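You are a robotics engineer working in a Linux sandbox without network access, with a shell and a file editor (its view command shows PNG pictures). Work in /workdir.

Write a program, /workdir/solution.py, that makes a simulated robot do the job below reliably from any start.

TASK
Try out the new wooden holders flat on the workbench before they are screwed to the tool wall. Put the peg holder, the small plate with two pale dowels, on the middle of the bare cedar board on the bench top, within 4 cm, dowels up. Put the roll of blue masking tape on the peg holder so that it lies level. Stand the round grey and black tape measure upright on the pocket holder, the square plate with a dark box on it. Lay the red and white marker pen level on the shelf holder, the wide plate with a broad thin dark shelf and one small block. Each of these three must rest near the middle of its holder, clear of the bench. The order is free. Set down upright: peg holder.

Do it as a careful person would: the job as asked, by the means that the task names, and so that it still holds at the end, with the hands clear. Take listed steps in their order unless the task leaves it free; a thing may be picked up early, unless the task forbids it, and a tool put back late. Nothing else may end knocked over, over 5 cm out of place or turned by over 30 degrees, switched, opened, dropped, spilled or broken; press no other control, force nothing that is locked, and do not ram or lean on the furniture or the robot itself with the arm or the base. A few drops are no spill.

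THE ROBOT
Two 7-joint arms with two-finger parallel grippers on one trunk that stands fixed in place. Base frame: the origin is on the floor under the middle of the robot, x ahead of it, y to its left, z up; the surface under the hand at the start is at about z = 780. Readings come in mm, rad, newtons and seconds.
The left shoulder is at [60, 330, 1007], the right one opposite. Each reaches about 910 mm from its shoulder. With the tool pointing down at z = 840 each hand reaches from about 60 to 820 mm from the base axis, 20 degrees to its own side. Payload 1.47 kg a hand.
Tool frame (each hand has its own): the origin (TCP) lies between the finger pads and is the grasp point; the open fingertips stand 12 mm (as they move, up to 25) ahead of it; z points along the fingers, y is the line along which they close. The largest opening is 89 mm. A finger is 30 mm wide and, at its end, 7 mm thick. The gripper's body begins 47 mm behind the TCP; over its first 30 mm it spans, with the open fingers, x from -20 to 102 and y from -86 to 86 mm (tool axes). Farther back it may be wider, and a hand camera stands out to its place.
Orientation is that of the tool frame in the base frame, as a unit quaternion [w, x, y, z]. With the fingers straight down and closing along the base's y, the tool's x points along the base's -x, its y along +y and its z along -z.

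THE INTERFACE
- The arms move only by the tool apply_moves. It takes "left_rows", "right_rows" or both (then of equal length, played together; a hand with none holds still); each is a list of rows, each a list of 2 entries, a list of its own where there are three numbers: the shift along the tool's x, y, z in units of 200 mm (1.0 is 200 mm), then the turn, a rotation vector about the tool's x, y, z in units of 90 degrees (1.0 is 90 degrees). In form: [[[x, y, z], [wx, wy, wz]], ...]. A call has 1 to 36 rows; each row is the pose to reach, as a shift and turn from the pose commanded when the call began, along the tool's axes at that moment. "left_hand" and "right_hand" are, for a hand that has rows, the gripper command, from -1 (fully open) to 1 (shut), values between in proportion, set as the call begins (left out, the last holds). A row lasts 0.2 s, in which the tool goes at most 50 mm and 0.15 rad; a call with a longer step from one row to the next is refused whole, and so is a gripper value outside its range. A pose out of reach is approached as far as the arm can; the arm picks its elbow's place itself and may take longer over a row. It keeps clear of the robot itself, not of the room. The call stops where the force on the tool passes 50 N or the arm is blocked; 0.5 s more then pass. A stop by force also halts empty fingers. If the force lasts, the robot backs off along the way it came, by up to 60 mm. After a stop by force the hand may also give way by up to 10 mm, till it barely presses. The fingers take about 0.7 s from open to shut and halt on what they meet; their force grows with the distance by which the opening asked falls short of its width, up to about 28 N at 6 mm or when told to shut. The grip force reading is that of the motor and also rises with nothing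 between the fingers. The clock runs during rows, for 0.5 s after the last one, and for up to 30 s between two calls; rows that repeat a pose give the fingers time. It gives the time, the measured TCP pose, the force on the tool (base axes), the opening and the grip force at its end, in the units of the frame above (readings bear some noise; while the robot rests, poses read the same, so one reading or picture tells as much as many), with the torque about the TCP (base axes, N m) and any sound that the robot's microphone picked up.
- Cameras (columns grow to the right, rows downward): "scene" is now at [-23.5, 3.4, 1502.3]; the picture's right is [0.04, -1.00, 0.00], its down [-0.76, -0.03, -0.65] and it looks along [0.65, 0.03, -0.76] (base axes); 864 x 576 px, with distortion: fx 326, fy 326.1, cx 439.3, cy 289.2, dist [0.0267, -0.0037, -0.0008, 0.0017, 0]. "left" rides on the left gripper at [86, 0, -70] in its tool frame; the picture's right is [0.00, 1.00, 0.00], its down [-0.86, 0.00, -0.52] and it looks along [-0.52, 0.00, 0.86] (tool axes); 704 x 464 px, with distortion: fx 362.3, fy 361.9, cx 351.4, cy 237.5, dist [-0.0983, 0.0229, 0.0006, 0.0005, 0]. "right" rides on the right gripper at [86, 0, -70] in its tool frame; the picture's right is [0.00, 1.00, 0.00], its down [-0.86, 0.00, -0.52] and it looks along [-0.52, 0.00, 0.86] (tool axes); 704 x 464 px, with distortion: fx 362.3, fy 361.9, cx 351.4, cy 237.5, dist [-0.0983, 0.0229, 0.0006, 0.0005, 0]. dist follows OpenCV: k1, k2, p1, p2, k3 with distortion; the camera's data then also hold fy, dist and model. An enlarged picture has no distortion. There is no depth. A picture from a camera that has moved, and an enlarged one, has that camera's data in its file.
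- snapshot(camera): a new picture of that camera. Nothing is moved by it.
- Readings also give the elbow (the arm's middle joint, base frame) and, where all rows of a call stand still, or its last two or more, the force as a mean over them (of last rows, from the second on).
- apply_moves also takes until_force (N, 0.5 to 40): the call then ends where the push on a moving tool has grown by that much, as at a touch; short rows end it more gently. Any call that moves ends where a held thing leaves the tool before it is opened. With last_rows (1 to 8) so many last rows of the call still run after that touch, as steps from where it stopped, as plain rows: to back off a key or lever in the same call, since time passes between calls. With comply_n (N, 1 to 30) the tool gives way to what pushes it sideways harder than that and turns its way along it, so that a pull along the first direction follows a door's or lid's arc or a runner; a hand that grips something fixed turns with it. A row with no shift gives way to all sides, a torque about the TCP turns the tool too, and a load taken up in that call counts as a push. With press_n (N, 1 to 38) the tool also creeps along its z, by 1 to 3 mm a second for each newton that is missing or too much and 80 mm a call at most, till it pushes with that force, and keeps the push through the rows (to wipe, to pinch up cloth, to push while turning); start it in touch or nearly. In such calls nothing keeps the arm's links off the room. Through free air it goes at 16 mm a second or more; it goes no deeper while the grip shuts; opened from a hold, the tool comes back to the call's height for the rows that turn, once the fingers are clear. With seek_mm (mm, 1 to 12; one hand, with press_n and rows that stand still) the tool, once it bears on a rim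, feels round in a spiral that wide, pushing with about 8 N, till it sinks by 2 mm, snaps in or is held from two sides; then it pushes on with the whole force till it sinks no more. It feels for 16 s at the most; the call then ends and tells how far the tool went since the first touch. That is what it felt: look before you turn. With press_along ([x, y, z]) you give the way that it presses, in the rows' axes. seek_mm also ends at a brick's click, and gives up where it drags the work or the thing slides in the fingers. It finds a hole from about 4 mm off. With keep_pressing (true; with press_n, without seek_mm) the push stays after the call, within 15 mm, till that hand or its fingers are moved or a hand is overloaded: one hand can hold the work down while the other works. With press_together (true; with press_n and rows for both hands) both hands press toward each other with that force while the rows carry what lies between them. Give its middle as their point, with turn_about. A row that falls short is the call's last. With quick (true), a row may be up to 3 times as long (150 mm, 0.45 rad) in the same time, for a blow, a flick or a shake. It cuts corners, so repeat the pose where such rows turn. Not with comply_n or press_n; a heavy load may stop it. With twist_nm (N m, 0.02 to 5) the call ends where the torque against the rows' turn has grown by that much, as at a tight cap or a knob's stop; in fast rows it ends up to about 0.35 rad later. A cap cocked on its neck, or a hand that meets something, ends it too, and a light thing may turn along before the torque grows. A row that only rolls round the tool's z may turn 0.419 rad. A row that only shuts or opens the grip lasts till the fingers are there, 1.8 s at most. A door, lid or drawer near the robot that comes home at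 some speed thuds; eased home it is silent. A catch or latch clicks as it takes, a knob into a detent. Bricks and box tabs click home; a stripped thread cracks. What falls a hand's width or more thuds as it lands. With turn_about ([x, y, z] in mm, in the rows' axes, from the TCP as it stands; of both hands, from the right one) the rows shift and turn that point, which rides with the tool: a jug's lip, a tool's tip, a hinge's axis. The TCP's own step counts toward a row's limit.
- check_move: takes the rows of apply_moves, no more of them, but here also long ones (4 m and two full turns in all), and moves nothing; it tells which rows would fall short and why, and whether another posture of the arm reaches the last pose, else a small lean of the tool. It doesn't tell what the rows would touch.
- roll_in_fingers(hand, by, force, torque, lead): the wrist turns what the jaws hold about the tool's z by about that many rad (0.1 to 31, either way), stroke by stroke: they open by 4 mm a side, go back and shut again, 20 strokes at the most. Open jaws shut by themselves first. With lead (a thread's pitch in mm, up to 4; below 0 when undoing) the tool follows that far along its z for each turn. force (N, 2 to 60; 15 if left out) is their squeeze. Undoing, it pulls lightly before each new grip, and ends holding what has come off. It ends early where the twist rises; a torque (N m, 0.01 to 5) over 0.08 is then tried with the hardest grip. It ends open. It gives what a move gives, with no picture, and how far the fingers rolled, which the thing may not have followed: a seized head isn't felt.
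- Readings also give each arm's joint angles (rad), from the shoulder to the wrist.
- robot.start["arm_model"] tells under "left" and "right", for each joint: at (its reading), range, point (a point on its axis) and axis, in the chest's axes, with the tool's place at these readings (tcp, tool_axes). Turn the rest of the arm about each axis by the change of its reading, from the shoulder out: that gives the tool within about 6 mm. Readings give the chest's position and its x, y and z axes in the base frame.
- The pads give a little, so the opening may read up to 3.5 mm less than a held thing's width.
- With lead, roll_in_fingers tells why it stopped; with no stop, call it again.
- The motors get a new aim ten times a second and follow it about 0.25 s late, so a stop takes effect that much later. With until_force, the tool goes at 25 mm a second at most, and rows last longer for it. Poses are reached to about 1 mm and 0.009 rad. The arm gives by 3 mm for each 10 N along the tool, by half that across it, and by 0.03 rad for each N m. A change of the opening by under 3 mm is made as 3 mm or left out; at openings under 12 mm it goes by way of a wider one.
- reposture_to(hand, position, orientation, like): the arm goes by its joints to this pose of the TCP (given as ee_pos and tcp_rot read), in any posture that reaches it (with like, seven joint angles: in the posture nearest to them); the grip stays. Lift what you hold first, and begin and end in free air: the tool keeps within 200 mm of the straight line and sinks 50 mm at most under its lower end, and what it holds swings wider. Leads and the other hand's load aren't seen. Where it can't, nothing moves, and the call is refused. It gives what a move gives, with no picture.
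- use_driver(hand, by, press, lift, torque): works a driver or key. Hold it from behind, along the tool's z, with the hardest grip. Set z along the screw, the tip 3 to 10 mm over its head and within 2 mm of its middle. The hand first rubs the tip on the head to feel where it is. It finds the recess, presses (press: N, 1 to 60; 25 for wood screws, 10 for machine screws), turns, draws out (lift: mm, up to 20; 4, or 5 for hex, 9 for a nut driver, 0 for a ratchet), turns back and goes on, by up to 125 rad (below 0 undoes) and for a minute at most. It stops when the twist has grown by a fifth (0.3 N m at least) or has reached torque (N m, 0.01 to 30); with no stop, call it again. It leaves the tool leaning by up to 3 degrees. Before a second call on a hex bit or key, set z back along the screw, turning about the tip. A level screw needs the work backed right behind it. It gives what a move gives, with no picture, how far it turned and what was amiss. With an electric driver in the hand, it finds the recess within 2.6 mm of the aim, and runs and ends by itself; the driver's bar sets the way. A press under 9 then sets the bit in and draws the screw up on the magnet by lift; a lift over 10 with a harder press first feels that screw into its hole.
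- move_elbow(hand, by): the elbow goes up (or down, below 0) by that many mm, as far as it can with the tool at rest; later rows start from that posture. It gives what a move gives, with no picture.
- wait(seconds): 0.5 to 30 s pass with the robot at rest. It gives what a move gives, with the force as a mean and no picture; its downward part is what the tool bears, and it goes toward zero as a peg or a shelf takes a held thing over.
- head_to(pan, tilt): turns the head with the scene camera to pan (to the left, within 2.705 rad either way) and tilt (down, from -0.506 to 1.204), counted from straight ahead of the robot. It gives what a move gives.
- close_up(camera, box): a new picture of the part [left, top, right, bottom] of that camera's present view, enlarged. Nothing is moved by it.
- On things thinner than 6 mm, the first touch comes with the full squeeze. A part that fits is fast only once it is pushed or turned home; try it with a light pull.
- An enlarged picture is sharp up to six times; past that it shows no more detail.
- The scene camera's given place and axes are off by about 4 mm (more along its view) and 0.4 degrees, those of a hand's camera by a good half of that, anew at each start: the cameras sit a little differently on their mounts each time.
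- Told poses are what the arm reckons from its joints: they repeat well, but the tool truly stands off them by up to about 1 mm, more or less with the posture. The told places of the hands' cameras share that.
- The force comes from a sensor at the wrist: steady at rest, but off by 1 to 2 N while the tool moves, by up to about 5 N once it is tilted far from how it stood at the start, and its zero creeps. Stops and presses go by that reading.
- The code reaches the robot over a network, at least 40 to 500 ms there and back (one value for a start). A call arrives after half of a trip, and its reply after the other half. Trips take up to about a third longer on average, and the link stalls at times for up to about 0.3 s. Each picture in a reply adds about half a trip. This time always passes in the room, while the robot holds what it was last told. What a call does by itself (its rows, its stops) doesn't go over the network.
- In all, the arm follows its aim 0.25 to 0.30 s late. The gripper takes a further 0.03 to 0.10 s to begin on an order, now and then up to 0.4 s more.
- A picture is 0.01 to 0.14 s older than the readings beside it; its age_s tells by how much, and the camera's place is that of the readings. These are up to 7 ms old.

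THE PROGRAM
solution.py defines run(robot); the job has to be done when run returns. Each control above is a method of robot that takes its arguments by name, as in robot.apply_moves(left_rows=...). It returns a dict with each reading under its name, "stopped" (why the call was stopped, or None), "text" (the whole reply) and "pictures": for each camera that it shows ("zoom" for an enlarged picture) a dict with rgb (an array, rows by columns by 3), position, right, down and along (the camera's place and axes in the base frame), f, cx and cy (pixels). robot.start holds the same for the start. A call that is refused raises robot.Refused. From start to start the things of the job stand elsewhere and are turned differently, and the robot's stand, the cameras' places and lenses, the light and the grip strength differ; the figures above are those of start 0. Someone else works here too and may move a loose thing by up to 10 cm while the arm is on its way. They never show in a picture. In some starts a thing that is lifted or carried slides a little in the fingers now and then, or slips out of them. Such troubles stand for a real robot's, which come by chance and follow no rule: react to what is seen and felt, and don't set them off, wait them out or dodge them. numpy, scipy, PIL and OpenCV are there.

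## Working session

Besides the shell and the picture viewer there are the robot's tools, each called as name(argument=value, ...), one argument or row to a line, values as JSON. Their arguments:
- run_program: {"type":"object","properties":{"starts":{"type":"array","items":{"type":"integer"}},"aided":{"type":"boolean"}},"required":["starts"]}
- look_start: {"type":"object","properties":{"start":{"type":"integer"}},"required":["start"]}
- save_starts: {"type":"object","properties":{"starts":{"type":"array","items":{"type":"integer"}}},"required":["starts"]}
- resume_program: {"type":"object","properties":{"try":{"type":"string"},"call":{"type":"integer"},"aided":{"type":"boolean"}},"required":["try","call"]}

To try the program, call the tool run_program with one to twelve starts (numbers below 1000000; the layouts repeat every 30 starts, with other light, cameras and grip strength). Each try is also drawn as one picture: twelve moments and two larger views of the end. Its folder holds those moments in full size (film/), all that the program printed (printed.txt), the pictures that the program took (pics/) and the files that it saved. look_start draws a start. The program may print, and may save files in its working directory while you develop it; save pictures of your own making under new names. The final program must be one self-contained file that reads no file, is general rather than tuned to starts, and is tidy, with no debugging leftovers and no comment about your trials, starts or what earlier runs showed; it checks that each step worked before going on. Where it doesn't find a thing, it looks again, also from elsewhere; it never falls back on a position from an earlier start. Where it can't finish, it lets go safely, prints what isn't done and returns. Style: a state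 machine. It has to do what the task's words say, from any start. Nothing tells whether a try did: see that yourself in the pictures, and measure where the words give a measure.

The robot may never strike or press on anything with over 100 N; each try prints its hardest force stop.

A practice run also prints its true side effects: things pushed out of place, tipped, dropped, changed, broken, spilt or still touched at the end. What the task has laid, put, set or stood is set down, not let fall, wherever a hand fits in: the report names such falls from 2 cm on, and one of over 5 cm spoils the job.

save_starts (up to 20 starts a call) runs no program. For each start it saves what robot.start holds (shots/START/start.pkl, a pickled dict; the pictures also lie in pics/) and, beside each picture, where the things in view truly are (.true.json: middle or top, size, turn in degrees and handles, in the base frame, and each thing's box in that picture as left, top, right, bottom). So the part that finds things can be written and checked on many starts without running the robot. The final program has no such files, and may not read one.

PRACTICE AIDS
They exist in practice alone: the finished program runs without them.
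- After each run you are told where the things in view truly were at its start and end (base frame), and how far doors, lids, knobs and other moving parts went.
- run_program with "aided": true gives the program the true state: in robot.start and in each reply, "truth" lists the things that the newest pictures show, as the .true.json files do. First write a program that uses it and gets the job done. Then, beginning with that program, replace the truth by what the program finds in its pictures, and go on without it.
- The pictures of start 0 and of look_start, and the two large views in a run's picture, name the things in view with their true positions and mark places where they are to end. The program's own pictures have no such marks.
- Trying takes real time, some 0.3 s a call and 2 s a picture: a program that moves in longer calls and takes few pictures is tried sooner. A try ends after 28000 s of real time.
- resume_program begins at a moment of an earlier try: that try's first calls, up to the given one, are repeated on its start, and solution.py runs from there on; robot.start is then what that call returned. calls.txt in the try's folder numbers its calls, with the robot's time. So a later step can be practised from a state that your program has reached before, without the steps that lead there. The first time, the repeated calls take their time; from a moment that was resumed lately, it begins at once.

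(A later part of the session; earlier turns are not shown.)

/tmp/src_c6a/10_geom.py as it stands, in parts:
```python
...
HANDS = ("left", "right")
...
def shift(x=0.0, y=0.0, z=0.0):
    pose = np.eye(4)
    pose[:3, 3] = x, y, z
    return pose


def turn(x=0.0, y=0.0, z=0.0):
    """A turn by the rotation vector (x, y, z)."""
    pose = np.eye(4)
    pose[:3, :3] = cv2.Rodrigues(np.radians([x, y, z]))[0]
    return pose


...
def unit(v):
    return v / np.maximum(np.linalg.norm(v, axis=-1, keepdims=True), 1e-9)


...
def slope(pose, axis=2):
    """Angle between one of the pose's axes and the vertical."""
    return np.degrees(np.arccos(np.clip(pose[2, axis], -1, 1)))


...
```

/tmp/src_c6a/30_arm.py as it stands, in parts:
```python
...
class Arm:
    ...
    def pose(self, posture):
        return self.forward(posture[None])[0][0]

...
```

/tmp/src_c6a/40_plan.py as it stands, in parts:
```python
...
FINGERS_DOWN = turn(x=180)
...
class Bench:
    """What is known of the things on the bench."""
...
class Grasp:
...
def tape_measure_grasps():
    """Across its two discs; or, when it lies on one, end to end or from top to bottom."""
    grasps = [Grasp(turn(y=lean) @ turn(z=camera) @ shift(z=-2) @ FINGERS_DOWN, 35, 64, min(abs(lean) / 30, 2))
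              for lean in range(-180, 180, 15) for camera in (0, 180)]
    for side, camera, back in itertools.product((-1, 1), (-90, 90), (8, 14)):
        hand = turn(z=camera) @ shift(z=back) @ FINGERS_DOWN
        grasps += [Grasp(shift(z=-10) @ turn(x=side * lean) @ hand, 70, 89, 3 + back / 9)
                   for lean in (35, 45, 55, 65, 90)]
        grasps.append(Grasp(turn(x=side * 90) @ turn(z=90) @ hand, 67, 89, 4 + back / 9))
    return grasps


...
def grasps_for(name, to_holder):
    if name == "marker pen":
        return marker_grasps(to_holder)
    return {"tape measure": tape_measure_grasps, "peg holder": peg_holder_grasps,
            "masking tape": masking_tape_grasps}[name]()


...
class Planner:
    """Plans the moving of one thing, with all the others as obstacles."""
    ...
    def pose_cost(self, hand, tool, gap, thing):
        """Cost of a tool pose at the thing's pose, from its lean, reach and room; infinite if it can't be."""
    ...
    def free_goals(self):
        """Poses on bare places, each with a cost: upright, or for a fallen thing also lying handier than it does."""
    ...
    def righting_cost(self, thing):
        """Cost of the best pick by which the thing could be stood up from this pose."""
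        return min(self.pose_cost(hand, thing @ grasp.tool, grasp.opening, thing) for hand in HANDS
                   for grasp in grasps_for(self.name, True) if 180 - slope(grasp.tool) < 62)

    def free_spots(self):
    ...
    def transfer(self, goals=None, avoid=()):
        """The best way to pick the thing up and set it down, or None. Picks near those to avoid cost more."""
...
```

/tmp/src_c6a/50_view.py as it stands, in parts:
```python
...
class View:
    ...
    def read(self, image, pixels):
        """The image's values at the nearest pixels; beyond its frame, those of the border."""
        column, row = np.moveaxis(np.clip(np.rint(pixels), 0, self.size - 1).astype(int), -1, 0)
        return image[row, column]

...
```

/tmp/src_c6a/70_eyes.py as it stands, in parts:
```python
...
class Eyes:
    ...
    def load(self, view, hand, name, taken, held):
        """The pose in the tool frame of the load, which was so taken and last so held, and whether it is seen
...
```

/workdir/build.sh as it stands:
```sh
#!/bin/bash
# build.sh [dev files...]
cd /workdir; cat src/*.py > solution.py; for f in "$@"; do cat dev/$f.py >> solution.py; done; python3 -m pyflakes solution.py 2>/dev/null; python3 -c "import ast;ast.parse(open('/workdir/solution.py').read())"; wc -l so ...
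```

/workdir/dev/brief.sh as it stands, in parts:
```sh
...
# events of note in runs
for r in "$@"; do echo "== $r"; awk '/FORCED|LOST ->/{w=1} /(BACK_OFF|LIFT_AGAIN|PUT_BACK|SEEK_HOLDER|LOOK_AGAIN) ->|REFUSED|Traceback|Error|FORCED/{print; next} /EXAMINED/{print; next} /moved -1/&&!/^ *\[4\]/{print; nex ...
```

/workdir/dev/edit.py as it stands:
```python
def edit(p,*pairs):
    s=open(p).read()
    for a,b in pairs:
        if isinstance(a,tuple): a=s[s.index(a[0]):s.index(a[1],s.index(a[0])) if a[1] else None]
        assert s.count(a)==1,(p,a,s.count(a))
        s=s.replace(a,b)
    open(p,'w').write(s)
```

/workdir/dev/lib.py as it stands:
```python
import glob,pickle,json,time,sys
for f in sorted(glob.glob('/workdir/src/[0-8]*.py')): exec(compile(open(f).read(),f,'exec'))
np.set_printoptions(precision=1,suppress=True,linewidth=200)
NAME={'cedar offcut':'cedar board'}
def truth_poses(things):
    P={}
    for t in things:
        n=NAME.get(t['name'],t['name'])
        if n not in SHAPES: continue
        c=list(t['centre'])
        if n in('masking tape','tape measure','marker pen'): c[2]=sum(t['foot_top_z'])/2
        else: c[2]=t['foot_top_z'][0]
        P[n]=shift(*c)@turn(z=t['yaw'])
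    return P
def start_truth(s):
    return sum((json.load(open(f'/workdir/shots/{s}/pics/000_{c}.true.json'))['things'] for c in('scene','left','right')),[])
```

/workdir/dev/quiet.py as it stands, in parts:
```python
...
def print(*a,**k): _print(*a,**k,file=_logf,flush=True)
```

```bash
cd /workdir && cat > /tmp/e.py <<'E'
exec(open('/workdir/dev/edit.py').read())
edit('/workdir/src/40_plan.py',
('''    grasps = [Grasp(turn(y=lean) @ turn(z=camera) @ shift(z=-2) @ FINGERS_DOWN, 35, 64, min(abs(lean) / 30, 2))
              for lean in range(-180, 180, 15) for camera in (0, 180)]
''','''    grasps = [Grasp(turn(y=lean) @ turn(z=camera) @ shift(z=back) @ FINGERS_DOWN, 35, opening,
                    min(abs(lean) / 30, 2) + cost)
              for lean in range(-180, 180, 15) for camera in (0, 180)
              for back, opening, cost in ((-2, 64, 0), (13, 52, 4))]
'''),
('''        """Cost of the best pick by which the thing could be stood up from this pose."""
        return min(self.pose_cost(hand, thing @ grasp.tool, grasp.opening, thing) for hand in HANDS
                   for grasp in grasps_for(self.name, True) if 180 - slope(grasp.tool) < 62)
''','''        """Cost of the best pick by which the thing could be stood up from this pose; the wrist is freest when
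        the fingers point away from the shoulder."""
        costs = []
        for grasp, hand in itertools.product(grasps_for(self.name, True), HANDS):
            if 180 - slope(grasp.tool) < 62:
                pick = thing @ grasp.tool
                outward = pick[:2, 2] @ unit(pick[:2, 3] - self.arms[hand].shoulder[:2])
                costs.append(grasp.cost + self.pose_cost(hand, pick, grasp.opening, thing) + 5 * max(0, 0.4 - outward))
        return min(costs)
'''))
E
python3 /tmp/e.py && cat > /tmp/d.py <<'E'
exec(open('/workdir/dev/lib.py').read())
n='tape measure'
R=pickle.load(open('/tmp/rolled%s.pkl'%sys.argv[1],'rb'))
for tg,model,chest,poses,clutter in R:
    arms={h:Arm(model[h],np.array(chest)) for h in HANDS}
    B=Bench(poses,clutter); s=''; t=time.time()
    for k in range(4):
        P=Planner(arms,B,n); pl=P.transfer(); how='direct'
        if pl is None: pl=P.transfer(P.free_goals()); how='park'
        if pl is None: s+=' NONE'; break
        s+=' | %s %s c%.1f lean %.0f->%.0f tilt %.0f at %s'%(how,pl.hand,pl.cost,180-slope(pl.pick),180-slope(pl.place),slope(pl.goal),pl.goal[:2,3].round())
        if how=='direct': break
        B.poses[n]=pl.goal
    print(tg[:17],'%.0f'%slope(poses[n]),s,'%.0fs'%(time.time()-t),flush=True)
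E
for k in 0 1; do OMP_NUM_THREADS=1 python3 /tmp/d.py $k > /tmp/b$k.txt 2>&1 & done; wait; cat /tmp/b0.txt /tmp/b1.txt
```

```text
015_start13[25] r 104  | direct left c10.7 lean 59->45 tilt 0 at [ 446. -286.] 0s
015_start13[118]  156  | park right c11.4 lean 21->33 tilt 102 at [ 487. -100.] | direct right c6.6 lean 42->60 tilt 0 at [ 446. -286.] 5s
015_start13[174]  99  | direct left c10.3 lean 39->60 tilt 0 at [ 440. -286.] 0s
015_start13[396]  99  | direct left c13.2 lean 39->60 tilt 0 at [ 446. -286.] 0s
015_start42[59] r 154  | park right c11.4 lean 19->33 tilt 102 at [409. -75.] | direct right c7.6 lean 42->60 tilt 0 at [ 338. -294.] 4s
015_start42[250]  101  | direct right c17.6 lean 41->60 tilt 0 at [ 335. -289.] 0s
015_start13[73] r 104  | direct left c7.2 lean 44->60 tilt 0 at [ 446. -286.] 0s
015_start13[147]  100  | direct left c10.4 lean 40->60 tilt 0 at [ 440. -286.] 0s
015_start13[311]  100  | direct left c13.7 lean 40->60 tilt 0 at [ 446. -286.] 0s
015_start35[25] l 90  | direct right c7.5 lean 45->45 tilt 0 at [ 495. -284.] 0s
015_start42[87] r 101  | direct right c7.8 lean 41->60 tilt 0 at [ 338. -294.] 0s
015_start8[49] ri 102  | park left c18.7 lean 18->18 tilt 102 at [ 475. -100.] | direct left c9.3 lean 42->60 tilt 0 at [ 391. -366.] 3s
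```

```bash
cd /workdir && ./build.sh trace tumble
```

```text
1957 solution.py
```

run_program(
  starts=[13,8,42,44,46,47],
  aided=true,
)

```text
start 13: the program ran to its end; ended at 779 s after 209 calls; force stops 0; side effects: none; picture: runs/017_start13/film.png
truly, at the start (base frame, mm): peg holder middle [440.0, 172.0, 826.0], turned -146.0 degrees; cedar offcut middle [640.0, -25.0, 788.0], turned -90.0 degrees; masking tape middle [422.0, 20.0, 792.0], turned 2.0 degrees; tape measure middle [465.0, -147.0, 813.0], turned -122.0 degrees; pocket holder middle [459.0, -287.0, 818.0], turned -93.0 degrees; marker pen middle [822.0, -71.0, 789.0], turned -149.0 degrees; shelf holder middle [526.0, 384.0, 823.0], turned 109.0 degrees; wood screw middle [384.0, 134.0, 809.0], turned -109.0 degrees; wood screw middle [496.0, 210.0, 809.0], turned -146.0 degrees; wood screw middle [464.0, 363.0, 809.0], turned 109.0 degrees; wood screw middle [543.0, 390.0, 809.0], turned 146.0 degrees
truly, at the end (base frame, mm): peg holder middle [440.0, 172.0, 826.0], turned -146.0 degrees; cedar offcut middle [640.0, -25.0, 788.0], turned -89.0 degrees; masking tape middle [422.0, 20.0, 792.0], turned 2.0 degrees; tape measure middle [443.0, -288.0, 889.0], turned 37.0 degrees; pocket holder middle [459.0, -287.0, 818.0], turned -93.0 degrees; marker pen middle [822.0, -71.0, 789.0], turned -149.0 degrees; shelf holder middle [526.0, 384.0, 823.0], turned 109.0 degrees; wood screw middle [464.0, 363.0, 809.0], turned 109.0 degrees; pencil middle [500.0, -530.0, 784.0], turned -90.0 degrees
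truly, parts that move: clamp screw turns from 0 (shut) to 360 (open) degrees: -0 at the start, -0 to -0 on the way, -0 at the end; right bench drawer slides from 0 (shut) to 360 (open) mm: 0 at the start, 0 to 0 on the way, 0 at the end; clamp pad slides from -18 (shut) to 120 (open) mm: -0 at the start, -0 to -0 on the way, -0 at the end; left bench drawer slides from 0 (shut) to 360 (open) mm: 0 at the start, 0 to 0 on the way, 0 at the end; direction switch slides from 5 (shut) to -5 (open) mm: 5 at the start, 5 to 5 on the way, 5 at the end; driver bit turns from 0 (shut) to 360 (open) degrees: 0 at the start, 0 to 0 on the way, 0 at the end
Not done: the marker pen is not on the shelf holder; no way was found to put it there.
Not done: the peg holder is not on the cedar board; no way was found to put it there.
Not done: the masking tape is not on the peg holder; no way was found to put it there.

start 8: the program ran to its end; ended at 588 s after 150 calls; force stops 0; side effects: none; picture: runs/017_start8/film.png
truly, at the start (base frame, mm): peg holder middle [370.0, 102.0, 826.0], turned 176.0 degrees; cedar offcut middle [607.0, -101.0, 788.0], turned -87.0 degrees; masking tape middle [365.0, -29.0, 792.0], turned -17.0 degrees; tape measure middle [400.0, -156.0, 813.0], turned 148.0 degrees; pocket holder middle [381.0, -352.0, 818.0], turned 32.0 degrees; marker pen middle [689.0, 101.0, 789.0], turned 165.0 degrees; shelf holder middle [490.0, 312.0, 823.0], turned -51.0 degrees; wood screw middle [302.0, 107.0, 809.0], turned -147.0 degrees; wood screw middle [438.0, 97.0, 809.0], turned 176.0 degrees; wood screw middle [476.0, 301.0, 809.0], turned -14.0 degrees
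truly, at the end (base frame, mm): peg holder middle [370.0, 102.0, 826.0], turned 176.0 degrees; cedar offcut middle [607.0, -101.0, 788.0], turned -87.0 degrees; masking tape middle [365.0, -29.0, 792.0], turned -17.0 degrees; tape measure middle [388.0, -364.0, 889.0], turned -147.0 degrees; pocket holder middle [382.0, -356.0, 818.0], turned 32.0 degrees; marker pen middle [689.0, 101.0, 789.0], turned 165.0 degrees; shelf holder middle [490.0, 312.0, 823.0], turned -51.0 degrees; pencil middle [451.0, -580.0, 784.0], turned -90.0 degrees; wood screw middle [476.0, 301.0, 809.0], turned -14.0 degrees
truly, parts that move: clamp screw turns from 0 (shut) to 360 (open) degrees: -0 at the start, -0 to -0 on the way, -0 at the end; right bench drawer slides from 0 (shut) to 360 (open) mm: 0 at the start, 0 to 0 on the way, 0 at the end; clamp pad slides from -18 (shut) to 120 (open) mm: -0 at the start, -0 to -0 on the way, -0 at the end; left bench drawer slides from 0 (shut) to 360 (open) mm: 0 at the start, 0 to 0 on the way, 0 at the end; driver bit turns from 0 (shut) to 360 (open) degrees: 0 at the start, 0 to 0 on the way, 0 at the end; direction switch slides from 5 (shut) to -5 (open) mm: 5 at the start, 5 to 5 on the way, 5 at the end
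Not done: the marker pen is not on the shelf holder; no way was found to put it there.
Not done: the peg holder is not on the cedar board; no way was found to put it there.
Not done: the masking tape is not on the peg holder; no way was found to put it there.

start 42: the program ran to its end; ended at 360 s after 93 calls; force stops 0; side effects: tape measure was let fall 4 cm into its place; picture: runs/017_start42/film.png
truly, at the start (base frame, mm): peg holder middle [421.0, 242.0, 826.0], turned -105.0 degrees; cedar offcut middle [579.0, -20.0, 788.0], turned -90.0 degrees; masking tape middle [440.0, 57.0, 792.0], turned 90.0 degrees; tape measure middle [417.0, -114.0, 813.0], turned -128.0 degrees; pocket holder middle [342.0, -305.0, 818.0], turned -153.0 degrees; marker pen middle [770.0, -168.0, 789.0], turned -168.0 degrees; shelf holder middle [685.0, 285.0, 823.0], turned -111.0 degrees; wood screw middle [403.0, 176.0, 809.0], turned -68.0 degrees; wood screw middle [439.0, 308.0, 809.0], turned -105.0 degrees; wood screw middle [668.0, 291.0, 809.0], turned -74.0 degrees; wood screw middle [747.0, 262.0, 809.0], turned -111.0 degrees; left bench drawer middle [475.0, 222.0, 645.0], slid to 0.0 (shut 0.0, open 360.0)
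truly, at the end (base frame, mm): peg holder middle [421.0, 242.0, 826.0], turned -105.0 degrees; cedar offcut middle [583.0, -18.0, 788.0], turned -88.0 degrees; masking tape middle [440.0, 57.0, 792.0], turned 90.0 degrees; tape measure middle [339.0, -294.0, 889.0], turned -154.0 degrees; pocket holder middle [342.0, -305.0, 818.0], turned -154.0 degrees; marker pen middle [770.0, -168.0, 789.0], turned -168.0 degrees; shelf holder middle [685.0, 285.0, 823.0], turned -111.0 degrees; pencil middle [401.0, -580.0, 784.0], turned -90.0 degrees; wood screw middle [439.0, 308.0, 809.0], turned -105.0 degrees
truly, parts that move: left bench drawer slides from 0 (shut) to 360 (open) mm: 0 at the start, 0 to 0 on the way, 0 at the end; clamp screw turns from 0 (shut) to 360 (open) degrees: -0 at the start, -0 to -0 on the way, -0 at the end; right bench drawer slides from 0 (shut) to 360 (open) mm: 0 at the start, 0 to 0 on the way, 0 at the end; clamp pad slides from -18 (shut) to 120 (open) mm: -0 at the start, -0 to -0 on the way, -0 at the end; direction switch slides from 5 (shut) to -5 (open) mm: 5 at the start, 5 to 5 on the way, 5 at the end
Not done: the marker pen is not on the shelf holder; no way was found to put it there.
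Not done: the peg holder is not on the cedar board; no way was found to put it there.
Not done: the masking tape is not on the peg holder; no way was found to put it there.

start 44: the program ran to its end; ended at 518 s after 111 calls; force stops 0; side effects: tape measure tipped; tape measure was dropped, not set down; picture: runs/017_start44/film.png
truly, at the start (base frame, mm): peg holder middle [373.0, 261.0, 826.0], turned 5.0 degrees; cedar offcut middle [635.0, 48.0, 788.0], turned 106.0 degrees; masking tape middle [363.0, 63.0, 792.0], turned -22.0 degrees; tape measure middle [386.0, -67.0, 813.0], turned -64.0 degrees; pocket holder middle [415.0, -250.0, 818.0], turned 39.0 degrees; marker pen middle [822.0, 145.0, 789.0], turned -138.0 degrees; shelf holder middle [481.0, 384.0, 823.0], turned -89.0 degrees; wood screw middle [441.0, 267.0, 809.0], turned 42.0 degrees; wood screw middle [305.0, 255.0, 809.0], turned 5.0 degrees; wood screw middle [463.0, 383.0, 809.0], turned -52.0 degrees; wood screw middle [547.0, 386.0, 809.0], turned -89.0 degrees
truly, at the end (base frame, mm): peg holder middle [373.0, 261.0, 826.0], turned 5.0 degrees; cedar offcut middle [635.0, 48.0, 788.0], turned 106.0 degrees; masking tape middle [363.0, 63.0, 792.0], turned -22.0 degrees; tape measure middle [196.0, -107.0, 62.0], turned -113.0 degrees; pocket holder middle [421.0, -259.0, 818.0], turned 40.0 degrees; marker pen middle [822.0, 145.0, 789.0], turned -138.0 degrees; shelf holder middle [481.0, 384.0, 823.0], turned -89.0 degrees; pencil middle [450.0, -530.0, 784.0], turned -90.0 degrees; wood screw middle [463.0, 383.0, 809.0], turned -52.0 degrees; wood screw middle [305.0, 255.0, 809.0], turned 5.0 degrees; wood screw middle [441.0, 267.0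, 809.0], turned 42.0 degrees; wood screw middle [547.0, 386.0, 809.0], turned -89.0 degrees
truly, parts that move: clamp screw turns from 0 (shut) to 360 (open) degrees: -0 at the start, -0 to -0 on the way, -0 at the end; right bench drawer slides from 0 (shut) to 360 (open) mm: 0 at the start, 0 to 0 on the way, 0 at the end; left bench drawer slides from 0 (shut) to 360 (open) mm: 0 at the start, 0 to 0 on the way, 0 at the end; clamp pad slides from -18 (shut) to 120 (open) mm: -0 at the start, -0 to -0 on the way, -0 at the end; direction switch slides from 5 (shut) to -5 (open) mm: 5 at the start, 5 to 5 on the way, 5 at the end; driver bit turns from 0 (shut) to 360 (open) degrees: 0 at the start, 0 to 0 on the way, 0 at the end; driver trigger slides from 0 (shut) to 8 (open) mm: -0 at the start, -0 to -0 on the way, -0 at the end
Not done: the marker pen is not on the shelf holder; no way was found to put it there.
Not done: the tape measure is not on the pocket holder; the tape measure was not found.
Not done: the peg holder is not on the cedar board; no way was found to put it there.
Not done: the masking tape is not on the peg holder; no way was found to put it there.

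start 46: the program ran to its end; ended at 638 s after 165 calls; force stops 0; side effects: tape measure was let fall 4 cm into its place; picture: runs/017_start46/film.png
truly, at the start (base frame, mm): peg holder middle [366.0, 250.0, 826.0], turned -90.0 degrees; cedar offcut middle [556.0, 30.0, 788.0], turned -90.0 degrees; masking tape middle [401.0, 76.0, 792.0], turned -69.0 degrees; tape measure middle [389.0, -88.0, 813.0], turned -176.0 degrees; pocket holder middle [409.0, -318.0, 818.0], turned -99.0 degrees; marker pen middle [750.0, 171.0, 789.0], turned -78.0 degrees; shelf holder middle [414.0, 475.0, 823.0], turned -174.0 degrees; wood screw middle [366.0, 318.0, 809.0], turned -90.0 degrees; wood screw middle [421.0, 409.0, 809.0], turned -174.0 degrees; wood screw middle [412.0, 493.0, 809.0], turned -137.0 degrees; wood screw middle [366.0, 182.0, 809.0], turned -53.0 degrees; clamp screw middle [619.0, -247.0, 793.0], turned to -0.0 degrees (shut 0.0, open 360.0); wood screw middle [645.0, 536.0, 809.0], turned -47.0 degrees
truly, at the end (base frame, mm): peg holder middle [366.0, 250.0, 826.0], turned -90.0 degrees; cedar offcut middle [556.0, 30.0, 788.0], turned -90.0 degrees; masking tape middle [401.0, 76.0, 792.0], turned -69.0 degrees; tape measure middle [400.0, -312.0, 889.0], turned -99.0 degrees; pocket holder middle [409.0, -318.0, 818.0], turned -99.0 degrees; marker pen middle [750.0, 171.0, 789.0], turned -78.0 degrees; shelf holder middle [414.0, 475.0, 823.0], turned -174.0 degrees; wood screw middle [412.0, 493.0, 809.0], turned -137.0 degrees; wood screw middle [421.0, 409.0, 809.0], turned -174.0 degrees; wood screw middle [366.0, 318.0, 809.0], turned -90.0 degrees; pencil middle [451.0, -530.0, 784.0], turned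 -90.0 degrees; wood screw middle [366.0, 182.0, 809.0], turned -53.0 degrees
truly, parts that move: clamp screw turns from 0 (shut) to 360 (open) degrees: -0 at the start, -0 to -0 on the way, -0 at the end; right bench drawer slides from 0 (shut) to 360 (open) mm: 0 at the start, 0 to 0 on the way, 0 at the end; clamp pad slides from -18 (shut) to 120 (open) mm: -0 at the start, -0 to -0 on the way, -0 at the end; left bench drawer slides from 0 (shut) to 360 (open) mm: 0 at the start, 0 to 0 on the way, 0 at the end; direction switch slides from 5 (shut) to -5 (open) mm: 5 at the start, 5 to 5 on the way, 5 at the end
Not done: the marker pen is not on the shelf holder; no way was found to put it there.
Not done: the peg holder is not on the cedar board; no way was found to put it there.
Not done: the masking tape is not on the peg holder; no way was found to put it there.

start 47: the program ran to its end; ended at 539 s after 147 calls; force stops 0; side effects: none; picture: runs/017_start47/film.png
truly, at the start (base frame, mm): peg holder middle [310.0, 200.0, 826.0], turned -90.0 degrees; cedar offcut middle [497.0, -60.0, 788.0], turned -88.0 degrees; masking tape middle [322.0, 6.0, 792.0], turned 123.0 degrees; tape measure middle [353.0, -145.0, 813.0], turned -121.0 degrees; pocket holder middle [417.0, -344.0, 818.0], turned 21.0 degrees; marker pen middle [681.0, 227.0, 789.0], turned -88.0 degrees; shelf holder middle [325.0, 401.0, 823.0], turned -87.0 degrees; wood screw middle [310.0, 132.0, 809.0], turned -53.0 degrees; clamp screw middle [563.0, -296.0, 793.0], turned to 0.3 degrees (shut 0.0, open 360.0); wood screw middle [310.0, 268.0, 809.0], turned -90.0 degrees; wood screw middle [307.0, 400.0, 809.0], turned -50.0 degrees; wood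 screw middle [391.0, 404.0, 809.0], turned -87.0 degrees; clamp pad middle [672.0, -320.0, 793.0], slid to 0.0 (shut -18.0, open 120.0); large c-clamp middle [726.0, -290.0, 793.0], turned -102.0 degrees; right bench drawer middle [475.0, -303.0, 645.0], slid to 0.0 (shut 0.0, open 360.0)
truly, at the end (base frame, mm): peg holder middle [310.0, 200.0, 826.0], turned -90.0 degrees; cedar offcut middle [503.0, -59.0, 788.0], turned -87.0 degrees; masking tape middle [322.0, 6.0, 792.0], turned 123.0 degrees; tape measure middle [426.0, -360.0, 889.0], turned -159.0 degrees; pocket holder middle [418.0, -347.0, 818.0], turned 21.0 degrees; marker pen middle [681.0, 227.0, 789.0], turned -88.0 degrees; shelf holder middle [325.0, 401.0, 823.0], turned -87.0 degrees; wood screw middle [307.0, 400.0, 809.0], turned -50.0 degrees; pencil middle [400.0, -580.0, 784.0], turned -90.0 degrees; wood screw middle [310.0, 268.0, 809.0], turned -90.0 degrees; wood screw middle [589.0, 485.0, 809.0], turned -47.0 degrees
truly, parts that move: clamp screw turns from 0 (shut) to 360 (open) degrees: 0.3 at the start, 0.3 to 0.3 on the way, 0.3 at the end; clamp pad slides from -18 (shut) to 120 (open) mm: 0 at the start, 0 to 0 on the way, 0 at the end; right bench drawer slides from 0 (shut) to 360 (open) mm: 0 at the start, 0 to 0 on the way, 0 at the end; direction switch slides from 5 (shut) to -5 (open) mm: 5 at the start, 5 to 5 on the way, 5 at the end; left bench drawer slides from 0 (shut) to 360 (open) mm: 0 at the start, 0 to 0 on the way, 0 at the end; driver bit turns from 0 (shut) to 360 (open) degrees: 0 at the start, 0 to 0 on the way, 0 at the end; driver trigger slides from 0 (shut) to 8 (open) mm: -0 at the start, -0 to -0 on the way, -0 at the end
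Not done: the marker pen is not on the shelf holder; no way was found to put it there.
Not done: the peg holder is not on the cedar board; no way was found to put it there.
Not done: the masking tape is not on the peg holder; no way was found to put it there.
```

```bash
cd /workdir && for r in runs/017_*; do echo "== $r"; grep -E "FORCED|CHOOSE -> APPROACH|EXAMINED|-> LOST|PUT_BACK ->|LIFT_AGAIN ->|BACK_OFF ->|SEAT|held .*ERRBIG|LOOK_AGAIN ->" $r/log.txt | sed 's/ cpu [0-9.]*//; s/^ *//; s/ gap.*//; s/tape measure//; s/EXAMINED.* moved/EX moved/' | cut -c1-130; done
```

```text
== runs/017_start13
[4] t=10 CHOOSE -> APPROACH  right cost 0.4 lean 0 skew 0 
FORCED DROP  [ 445.  -286.8  931.6]
[19] t=56 CARRY -> LOST tcp [ 445. -287.  932.]
[25]  EX moved 2 [514.   5. 814.] err [-0.  2.  1.] tilt 0/1 top [780.0, 847.0]
[25] t=70 CHOOSE -> APPROACH  right cost 7.9 lean 30 skew 0 
FORCED DROP  [ 483.1 -124.1  911.8]
[40] t=124 CARRY -> LOST tcp [ 483. -124.  912.]
[46]  EX moved 2 [ 538. -116.  798.] err [1. 1. 2.] tilt 90/90 top [780.0, 812.0]
[46] t=162 CHOOSE -> APPROACH  left cost 18.8 lean 0 skew 0 FETCH
[56] t=215 BACK_OFF -> SURVEY tcp [ 534. -111.  922.]
[62]  EX moved 1 [ 538. -117.  798.] err [ 1. -0.  2.] tilt 90/90 top [780.0, 812.0]
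[62] t=224 CHOOSE -> APPROACH  left cost 18.8 lean 0 skew 0 FETCH
[72] t=278 BACK_OFF -> SURVEY tcp [ 534. -111.  921.]
[78]  EX moved 1 [ 538. -117.  798.] err [ 1. -0.  2.] tilt 90/90 top [780.0, 812.0]
[78] t=288 CHOOSE -> APPROACH  left cost 18.8 lean 0 skew 0 FETCH
[88] t=341 BACK_OFF -> SURVEY tcp [ 534. -111.  922.]
[94]  EX moved 1 [ 538. -117.  798.] err [ 1. -0.  2.] tilt 90/90 top [780.0, 812.0]
[94] t=350 CHOOSE -> APPROACH  left cost 18.8 lean 0 skew 0 FETCH
[104] t=402 BACK_OFF -> SURVEY tcp [ 533. -110.  922.]
[110]  EX moved 1 [ 538. -117.  798.] err [ 1. -0.  2.] tilt 90/90 top [780.0, 812.0]
[110] t=412 CHOOSE -> APPROACH  left cost 18.8 lean 0 skew 0 FETCH
[120] t=466 BACK_OFF -> SURVEY tcp [ 534. -112.  923.]
[126]  EX moved 3 [ 537. -114.  798.] err [0. 3. 2.] tilt 90/90 top [780.0, 812.0]
[126] t=476 CHOOSE -> APPROACH  right cost 18.8 lean 0 skew 0 FETCH
[149]  SEAT 0.53/90 moved 3 [488. -97. 798.] err [-2.  1.  2.] tilt 90/90 top [780.0, 812.0]
[155]  EX moved 2 [490. -99. 798.] err [ 0. -1.  2.] tilt 90/90 top [780.0, 812.0]
[155] t=558 CHOOSE -> APPROACH  right cost 9.2 lean 45 skew 0 
[167] t=611 CARRY -> LOST tcp [ 483. -129.  902.]
[173]  EX moved 2 [ 486. -108.  798.] err [-0. -1.  2.] tilt 90/90 top [780.0, 812.0]
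[173] t=648 CHOOSE -> APPROACH  right cost 9.5 lean 35 skew 0 
[202]  SEAT 0.52/14 moved 3 [ 443. -285.  889.] err [-0.  3. -0.] tilt 14/1 top [856.0, 923.0]
[208]  EX moved 5 [ 443. -287.  890.] err [0. 1. 1.] tilt 0/1 top [856.0, 923.0]
== runs/017_start42
[4] t=10 CHOOSE -> APPROACH  right cost 0.4 lean 0 skew 0 
FORCED DROP  [ 337.6 -294.8  931.8]
[19] t=55 CARRY -> LOST tcp [ 338. -295.  932.]
[25]  EX moved 0 [ 456. -106.  798.] err [ 0. -1.  2.] tilt 90/90 top [780.0, 812.0]
[25] t=92 CHOOSE -> APPROACH  right cost 9.6 lean 45 skew 0 
FORCED DROP  [ 341.1 -270.   938.9]
[41] t=154 CARRY -> LOST tcp [ 341. -270.  939.]
[47]  EX moved 2 [425. -75. 798.] err [2. 1. 2.] tilt 90/90 top [780.0, 812.0]
[47] t=187 CHOOSE -> APPROACH  right cost 7.8 lean 45 skew 0 
FORCED DROP  [ 385.8 -162.4  930.1]
[62] t=245 CARRY -> LOST tcp [ 386. -162.  930.]
[68]  EX moved 2 [ 425. -174.  798.] err [0. 1. 2.] tilt 90/90 top [780.0, 812.0]
[68] t=283 CHOOSE -> APPROACH  right cost 7.8 lean 45 skew 0 
[90]  SEAT 0.51/0 moved 7 [ 342. -301.  890.] err [ 3. -7.  1.] tilt 0/1 top [856.0, 923.0]
== runs/017_start44
[4] t=10 CHOOSE -> APPROACH  right cost 0.9 lean 0 skew 0 
FORCED DROP  [ 414.3 -215.5  933.6]
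[19] t=56 CARRY -> LOST tcp [ 414. -216.  934.]
[25]  EX moved 1 [ 369. -141.  798.] err [-0.  1.  2.] tilt 90/90 top [780.0, 812.0]
[25] t=87 CHOOSE -> APPROACH  right cost 7.5 lean 45 skew 0 
[38] t=142 PUT_BACK -> LOST tcp [ 374. -144.  866.]
[44]  EX moved 1 [ 373. -143.  798.] err [-1.  0.  2.] tilt 90/90 top [780.0, 812.0]
[44] t=176 CHOOSE -> APPROACH  right cost 9.2 lean 35 skew 0 
FORCED DROP  [ 418.5 -240.3  943.4]
[60] t=240 CARRY -> LOST tcp [ 418. -240.  943.]
[66]  EX moved 1 [ 329. -164.  798.] err [0. 2. 2.] tilt 90/90 top [780.0, 812.0]
[66] t=274 CHOOSE -> APPROACH  right cost 7.4 lean 45 skew 0 
FORCED DROP  [ 400.6 -241.1  939.4]
[82] t=337 CARRY -> LOST tcp [ 401. -241.  939.]
[110] t=511 LOOK_AGAIN -> CHOOSE tcp [ 254. -511. 1098.]
== runs/017_start46
[4] t=10 CHOOSE -> APPROACH  right cost 0.9 lean 0 skew 0 
FORCED DROP  [ 390.1 -185.2  926.3]
[19] t=59 CARRY -> LOST tcp [ 390. -185.  926.]
[25]  EX moved 4 [ 389. -156.  814.] err [-2. -0.  1.] tilt 0/1 top [780.0, 847.0]
[25] t=72 CHOOSE -> APPROACH  right cost 0.6 lean 0 skew 0 
FORCED DROP  [ 393.9 -296.5  932. ]
[40] t=128 CARRY -> LOST tcp [ 394. -296.  932.]
[46]  EX moved 11 [399. -40. 816.] err [0. 1. 1.] tilt 104/103 top [771.0, 857.0]
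[46] t=162 CHOOSE -> APPROACH  right cost 6.5 lean 59 skew 0 
FORCED DROP  [ 397.3 -250.9  942.4]
[62] t=226 CARRY -> LOST tcp [ 397. -251.  942.]
[68]  EX moved 1 [ 328. -193.  798.] err [-2. -0.  2.] tilt 90/90 top [780.0, 812.0]
[68] t=257 CHOOSE -> APPROACH  right cost 14.1 lean 0 skew 0 FETCH
[80] t=312 CARRY -> LOST tcp [389. -84. 853.]
[86]  EX moved 1 [ 357. -135.  798.] err [-0.  0.  2.] tilt 90/90 top [780.0, 812.0]
[86] t=347 CHOOSE -> APPROACH  right cost 8.6 lean 25 skew 0 
[97] t=399 GRIP -> LOST tcp [ 360. -132.  878.]
[103]  EX moved 1 [ 360. -123.  798.] err [-1.  1.  2.] tilt 90/90 top [780.0, 812.0]
[103] t=432 CHOOSE -> APPROACH  right cost 8.7 lean 25 skew 0 
[116] t=486 PUT_BACK -> LOST tcp [ 364. -122.  866.]
[122]  EX moved 1 [ 369. -112.  798.] err [-1.  0.  2.] tilt 90/90 top [780.0, 812.0]
[122] t=519 CHOOSE -> APPROACH  right cost 12.3 lean 35 skew 0 
[145] t=598 LIFT_AGAIN -> CARRY tcp [ 402. -311. 1060.]
[151] t=613 LIFT_AGAIN -> CARRY tcp [ 402. -311. 1060.]
[162]  SEAT 0.37/0 moved 3 [ 398. -316.  890.] err [-2. -4.  1.] tilt 0/1 top [856.0, 923.0]
== runs/017_start47
[4] t=10 CHOOSE -> APPROACH  right cost 0.5 lean 0 skew 0 
FORCED DROP  [ 384.9 -248.9  907.9]
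[19] t=56 CARRY -> LOST tcp [ 385. -249.  908.]
[25]  EX moved 2 [ 359. -212.  814.] err [-0. -0.  1.] tilt 0/1 top [780.0, 847.0]
[25] t=70 CHOOSE -> APPROACH  right cost 0.4 lean 0 skew 0 
[38] t=126 PUT_BACK -> RELEASE tcp [ 357. -215.  838.]
[42]  SEAT 0.65/0 moved 1 [ 358. -215.  813.] err [-1. -3.  1.] tilt 0/1 top [780.0, 847.0]
[48]  EX moved 2 [ 359. -213.  814.] err [-0. -1.  1.] tilt 0/1 top [780.0, 847.0]
[48] t=142 CHOOSE -> APPROACH  right cost 0.4 lean 0 skew 0 
FORCED DROP  [ 403.8 -311.7  926.3]
[63] t=201 CARRY -> LOST tcp [ 404. -312.  926.]
[69]  EX moved 1 [ 398. -101.  798.] err [1. 0. 2.] tilt 90/90 top [780.0, 812.0]
[69] t=236 CHOOSE -> APPROACH  left cost 18.6 lean 0 skew 0 FETCH
[91]  SEAT 0.73/93 moved 7 [504. -58. 807.] err [-2.  2. -5.] tilt 93/90 top [796.0, 828.0]
[97]  EX moved 8 [505. -64. 814.] err [-1. -3.  2.] tilt 90/90 top [796.0, 828.0]
[97] t=320 CHOOSE -> APPROACH  right cost 7.9 lean 45 skew 0 
FORCED DROP  [ 454.7 -238.9  909.3]
[112] t=381 CARRY -> LOST tcp [ 455. -239.  909.]
[118]  EX moved 8 [ 426. -237.  804.] err [ 1. -1. -1.] tilt 95/97 top [776.0, 833.0]
[118] t=414 CHOOSE -> APPROACH  right cost 8.7 lean 33 skew 0 
[140]  SEAT 0.71/10 moved 1 [ 425. -361.  889.] err [-1. -1.  0.] tilt 10/1 top [856.0, 923.0]
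[146]  EX moved 4 [ 425. -359.  890.] err [-1.  1.  1.] tilt 0/1 top [856.0, 923.0]
== runs/017_start8
[4] t=9 CHOOSE -> APPROACH  right cost 0.7 lean 0 skew 0 
FORCED DROP  [ 395.1 -289.3  932.2]
[19] t=54 CARRY -> LOST tcp [ 395. -289.  932.]
[25]  EX moved 2 [ 391. -185.  798.] err [1. 2. 2.] tilt 90/90 top [780.0, 812.0]
[25] t=86 CHOOSE -> APPROACH  right cost 7.7 lean 45 skew 0 
[36] t=140 GRIP -> LOST tcp [ 390. -189.  851.]
[42]  EX moved 2 [ 392. -186.  798.] err [1. 2. 2.] tilt 90/90 top [780.0, 812.0]
[42] t=171 CHOOSE -> APPROACH  right cost 7.7 lean 45 skew 0 
FORCED DROP  [ 392.7 -274.2  925. ]
[58] t=232 CARRY -> LOST tcp [ 393. -274.  925.]
[64]  EX moved 2 [ 396. -226.  798.] err [2. 2. 2.] tilt 90/90 top [780.0, 812.0]
[64] t=262 CHOOSE -> APPROACH  right cost 7.6 lean 45 skew 0 
FORCED DROP  [ 395.5 -292.   937.9]
[80] t=324 CARRY -> LOST tcp [ 396. -292.  938.]
[86]  EX moved 13 [ 412. -241.  804.] err [ 1. -1. -1.] tilt 95/93 top [778.0, 832.0]
[86] t=353 CHOOSE -> APPROACH  right cost 9.0 lean 44 skew 0 
[94] t=401 BACK_OFF -> SURVEY tcp [ 381. -169.  894.]
[100]  EX moved 10 [ 421. -173.  798.] err [1. 2. 2.] tilt 90/90 top [780.0, 812.0]
[100] t=415 CHOOSE -> APPROACH  right cost 7.5 lean 45 skew 0 
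[113] t=468 CARRY -> LOST tcp [ 414. -236.  896.]
[119]  EX moved 1 [ 413. -197.  798.] err [0. 2. 2.] tilt 90/90 top [780.0, 812.0]
[119] t=501 CHOOSE -> APPROACH  right cost 7.4 lean 45 skew 0 
[147]  SEAT 0.44/0 moved 7 [ 388. -362.  890.] err [-0.  2.  1.] tilt 0/1 top [856.0, 923.0]
```

```bash
cd /workdir && awk '/^\[68\]/,0' runs/017_start42/log.txt | cut -c1-190 | grep -v "SEEN near" | head -40; echo; awk '/^\[122\]/,0' runs/017_start46/log.txt | cut -c1-190 | grep -v "SEEN near"| head -60; echo; awk '/^\[46\]/,/^\[56\]/' runs/017_start13/log.txt | cut -c1-190
```

```text
[68] t=283 cpu 44.1 LOOK_CLOSER -> CHOOSE 
[68] t=283 cpu 0.6 CHOOSE -> APPROACH tape measure right cost 7.8 lean 45 skew 0 
[70] t=319 cpu 0.0 APPROACH -> AIM tcp [ 478. -189.  984.] gap 88.8 place [ 335. -289.  885.]
[72] t=320 cpu 0.4 AIM -> AIM tcp [ 498. -183.  881.] gap 88.8 place [ 335. -289.  885.]
[74] t=325 cpu 0.8 AIM -> AIM tcp [ 452. -179.  832.] gap 88.8 place [ 335. -289.  885.]
[76] t=328 cpu 0.8 AIM -> GRIP tcp [ 423. -175.  804.] gap 88.8 place [ 335. -289.  885.]
[78] t=334 cpu 0.0 GRIP -> CARRY tcp [ 423. -176.  916.] gap 72.0 place [ 335. -289.  885.]
     [79] held 0.47 change [-1.   0.3 -1.1] 1deg err [ 2. -1.  1.] tilt 89/90 top [892.0, 924.0]
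[80] t=339 cpu 0.4 CARRY -> CARRY tcp [ 333. -285.  933.] gap 72.0 place [ 334. -286.  886.]
     [81] held 0.48 change [-1.8  0.5  0.6] 0deg err [-2.  1.  3.] tilt 0/1 top [900.0, 968.0]
[82] t=342 cpu 1.7 CARRY -> LOWER tcp [ 336. -288.  930.] gap 72.0 place [ 335. -288.  886.]
     [84] held 0.49 change [-0.6  0.8  0.4] 1deg err [-2.  2.  3.] tilt 1/1 top [871.0, 939.0]
[84] t=344 cpu 1.6 LOWER -> TOUCH_DOWN tcp [ 335. -288.  904.] gap 72.0 place [ 336. -289.  885.]
     [85] stopped: stopped in row 16 (right hand): the force on the tool changed by as much as was asked; the commanded pose now 
     [86] held 0.57 change [ 4.9 -4.6  1.2] 0deg err [ 2. -3.  5.] tilt 1/1 top [856.0, 924.0]
[86] t=350 cpu 0.3 TOUCH_DOWN -> RELEASE tcp [ 336. -288.  889.] gap 72.0 place [ 336. -289.  885.]
     [90] tape measure SEAT 0.51/0 moved 7 [ 342. -301.  890.] err [ 3. -7.  1.] tilt 0/1 top [856.0, 923.0]
[90] t=355 cpu 0.5 RELEASE -> SURVEY tcp [ 302. -220.  968.] gap 78.4 place [ 336. -289.  885.]
[93] t=359 cpu 1.8 SURVEY -> CHOOSE 
[93] t=359 cpu 0.0 CHOOSE -> FINISH 
[93] t=359 cpu 0.0 FINISH -> DONE tcp [ 254. -511. 1099.] gap 78.4 place [ 336. -289.  885.]
FINAL marker pen [394.5 242.3   8.6] False tries 0
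FINAL tape measure [ -2.8 -11.5 109.5] True tries 4
FINAL peg holder [-266.4 -152.5    0. ] False tries 0
FINAL masking tape [174.   66.3  12.3] False tries 0

[122] t=519 cpu 31.1 LOOK_CLOSER -> CHOOSE 
[122] t=519 cpu 0.4 CHOOSE -> APPROACH tape measure right cost 12.3 lean 35 skew 0 
[125] t=557 cpu 0.0 APPROACH -> AIM tcp [ 355. -168.  983.] gap 88.4 place [ 403. -315.  884.]
[127] t=558 cpu 1.4 AIM -> AIM tcp [ 356. -167.  894.] gap 88.4 place [ 403. -315.  884.]
[129] t=564 cpu 1.2 AIM -> AIM tcp [ 367. -134.  839.] gap 88.4 place [ 403. -315.  884.]
[131] t=568 cpu 0.8 AIM -> GRIP tcp [ 372. -110.  804.] gap 88.4 place [ 403. -315.  884.]
[133] t=572 cpu 0.0 GRIP -> CARRY tcp [ 371. -110.  859.] gap 72.0 place [ 403. -315.  884.]
     [134] held 0.63 change [ 1.5 -0.   0.2] 2deg err [ 1. -3.  2.] tilt 90/90 top [834.0, 866.0]
[135] t=578 cpu 0.4 CARRY -> CARRY tcp [ 403. -312.  931.] gap 72.0 place [ 403. -313.  884.]
     [136] held 0.49 change [-1.5 -1.4 -2.6] 0deg err [-0. -3.  1.] tilt 0/0 top [899.0, 966.0]
     [136] pocket holder GONE near 0.17 v0.52 far 0.24 moved 0 [ 410. -316.  780.] err [ 1.  2. -0.] tilt 0/0 top [780.0, 856.0]
[136] t=578 cpu 1.4 CARRY -> SEEK_HOLDER tcp [ 403. -312.  931.] gap 72.0 place [ 403. -313.  884.]
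     [138] held 0.32 change [ 1.9 -0.3  0.7] 0deg err [ 1. -4.  1.] tilt 0/0 top [1030.0, 1097.0]
     [138] pocket holder HIDDEN near 0.00 v0.00 far 0.00 moved 0 [ 410. -316.  780.] err [ 1.  2. -0.] tilt 0/0 top [780.0, 856.0]
[139] t=582 cpu 0.7 SEEK_HOLDER -> CARRY tcp [ 403. -311. 1061.] gap 72.0 place [ 403. -313.  884.]
     [140] held 0.31 change [ 0.3 -0.2 -0.1] 0deg err [ 2. -4.  1.] tilt 0/0 top [1030.0, 1097.0]
     [140] pocket holder HIDDEN near 0.00 v0.00 far 0.00 moved 0 [ 410. -316.  780.] err [ 1.  2. -0.] tilt 0/0 top [780.0, 856.0]
[141] t=585 cpu 0.4 CARRY -> LOWER tcp [ 402. -312. 1060.] gap 72.0 place [ 402. -311.  886.]
     [144] held 0.58 change [-0.1  0.1  0.2] 0deg err [ 2. -3.  1.] tilt 0/1 top [873.0, 941.0]
[144] t=593 cpu 1.6 LOWER -> LIFT_AGAIN tcp [ 401. -311.  904.] gap 72.0 place [ 402. -311.  886.]
[145] t=598 cpu 0.0 LIFT_AGAIN -> CARRY tcp [ 402. -311. 1060.] gap 72.0 place [ 402. -311.  886.]
     [146] held 0.30 change [0.  0.3 0.2] 0deg err [ 2. -3.  2.] tilt 0/1 top [1028.0, 1096.0]
     [146] pocket holder HIDDEN near 0.00 v0.00 far 0.00 moved 0 [ 410. -316.  780.] err [ 1.  2. -0.] tilt 0/0 top [780.0, 856.0]
[147] t=600 cpu 0.4 CARRY -> LOWER tcp [ 402. -312. 1060.] gap 72.0 place [ 402. -312.  886.]
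     [150] held 0.56 change [0.4 0.2 0. ] 0deg err [ 3. -3.  1.] tilt 0/1 top [872.0, 940.0]
[150] t=608 cpu 1.8 LOWER -> LIFT_AGAIN tcp [ 402. -312.  903.] gap 72.0 place [ 402. -312.  886.]
[151] t=613 cpu 0.0 LIFT_AGAIN -> CARRY tcp [ 402. -311. 1060.] gap 72.0 place [ 402. -312.  886.]
     [152] held 0.31 change [-4.6  1.9 -6.2] 2deg err [-2. -1.  2.] tilt 2/3 top [1020.0, 1091.0]
     [152] pocket holder HIDDEN near 0.00 v0.00 far 0.00 moved 0 [ 410. -316.  780.] err [ 1.  2. -0.] tilt 0/0 top [780.0, 856.0]
[153] t=615 cpu 0.4 CARRY -> LOWER tcp [ 406. -314. 1056.] gap 72.0 place [ 406. -314.  892.]
     [156] held 0.48 change [ 0.4 -0.5 -0.3] 0deg err [-1. -2.  2.] tilt 1/5 top [871.0, 941.0]
[156] t=622 cpu 1.4 LOWER -> TOUCH_DOWN tcp [ 405. -313.  911.] gap 72.0 place [ 406. -313.  893.]
     [157] stopped: stopped in row 16 (right hand): the force on the tool changed by as much as was asked; the commanded pose now 
     [158] held 0.46 change [0.2 0.4 0.4] 1deg err [-2. -2.  2.] tilt 1/4 top [856.0, 926.0]
[158] t=628 cpu 0.3 TOUCH_DOWN -> RELEASE tcp [ 406. -314.  896.] gap 72.0 place [ 406. -313.  893.]
     [162] tape measure SEAT 0.37/0 moved 3 [ 398. -316.  890.] err [-2. -4.  1.] tilt 0/1 top [856.0, 923.0]
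[162] t=633 cpu 0.5 RELEASE -> SURVEY tcp [ 493. -327.  962.] gap 78.4 place [ 406. -313.  893.]
[165] t=638 cpu 6.2 SURVEY -> CHOOSE 
[165] t=638 cpu 0.0 CHOOSE -> FINISH 
[165] t=638 cpu 0.0 FINISH -> DONE tcp [ 254. -512. 1098.] gap 78.4 place [ 406. -313.  893.]
FINAL marker pen [-305.1  336.2    8.6] False tries 0
FINAL tape measure [ -4.4 -11.  109.5] True tries 7
FINAL peg holder [-221.4 -187.3    0. ] False tries 0
FINAL masking tape [174.2  34.1  12.3] False tries 0

[46] t=162 cpu 41.9 LOOK_CLOSER -> CHOOSE 
[46] t=162 cpu 2.5 CHOOSE -> APPROACH tape measure left cost 18.8 lean 0 skew 0 FETCH
[49] t=200 cpu 0.0 APPROACH -> AIM tcp [509. -88. 978.] gap 88.7 place [492. -91. 812.]
     [51] tape measure SEEN near 0.53 v0.94 far 0.41 moved 3 [ 541. -117.  798.] err [4. 0. 2.] tilt 90/90 top [780.0, 812.0]
[51] t=202 cpu 1.6 AIM -> AIM tcp [ 531. -110.  922.] gap 88.7 place [492. -91. 812.]
     [53] tape measure SEEN near 0.39 v0.93 far 0.40 moved 2 [ 541. -118.  798.] err [ 4. -1.  2.] tilt 90/90 top [780.0, 812.0]
[53] t=207 cpu 0.9 AIM -> AIM tcp [ 533. -110.  852.] gap 88.7 place [492. -91. 812.]
     [55] tape measure GONE near 0.26 v0.94 far 0.26 moved 0 [ 541. -118.  798.] err [ 4. -1.  2.] tilt 90/90 top [780.0, 812.0]
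[55] t=211 cpu 0.6 AIM -> BACK_OFF tcp [ 534. -112.  812.] gap 88.7 place [492. -91. 812.]
[56] t=215 cpu 0.0 BACK_OFF -> SURVEY tcp [ 534. -111.  922.] gap 88.7 place [492. -91. 812.]
```

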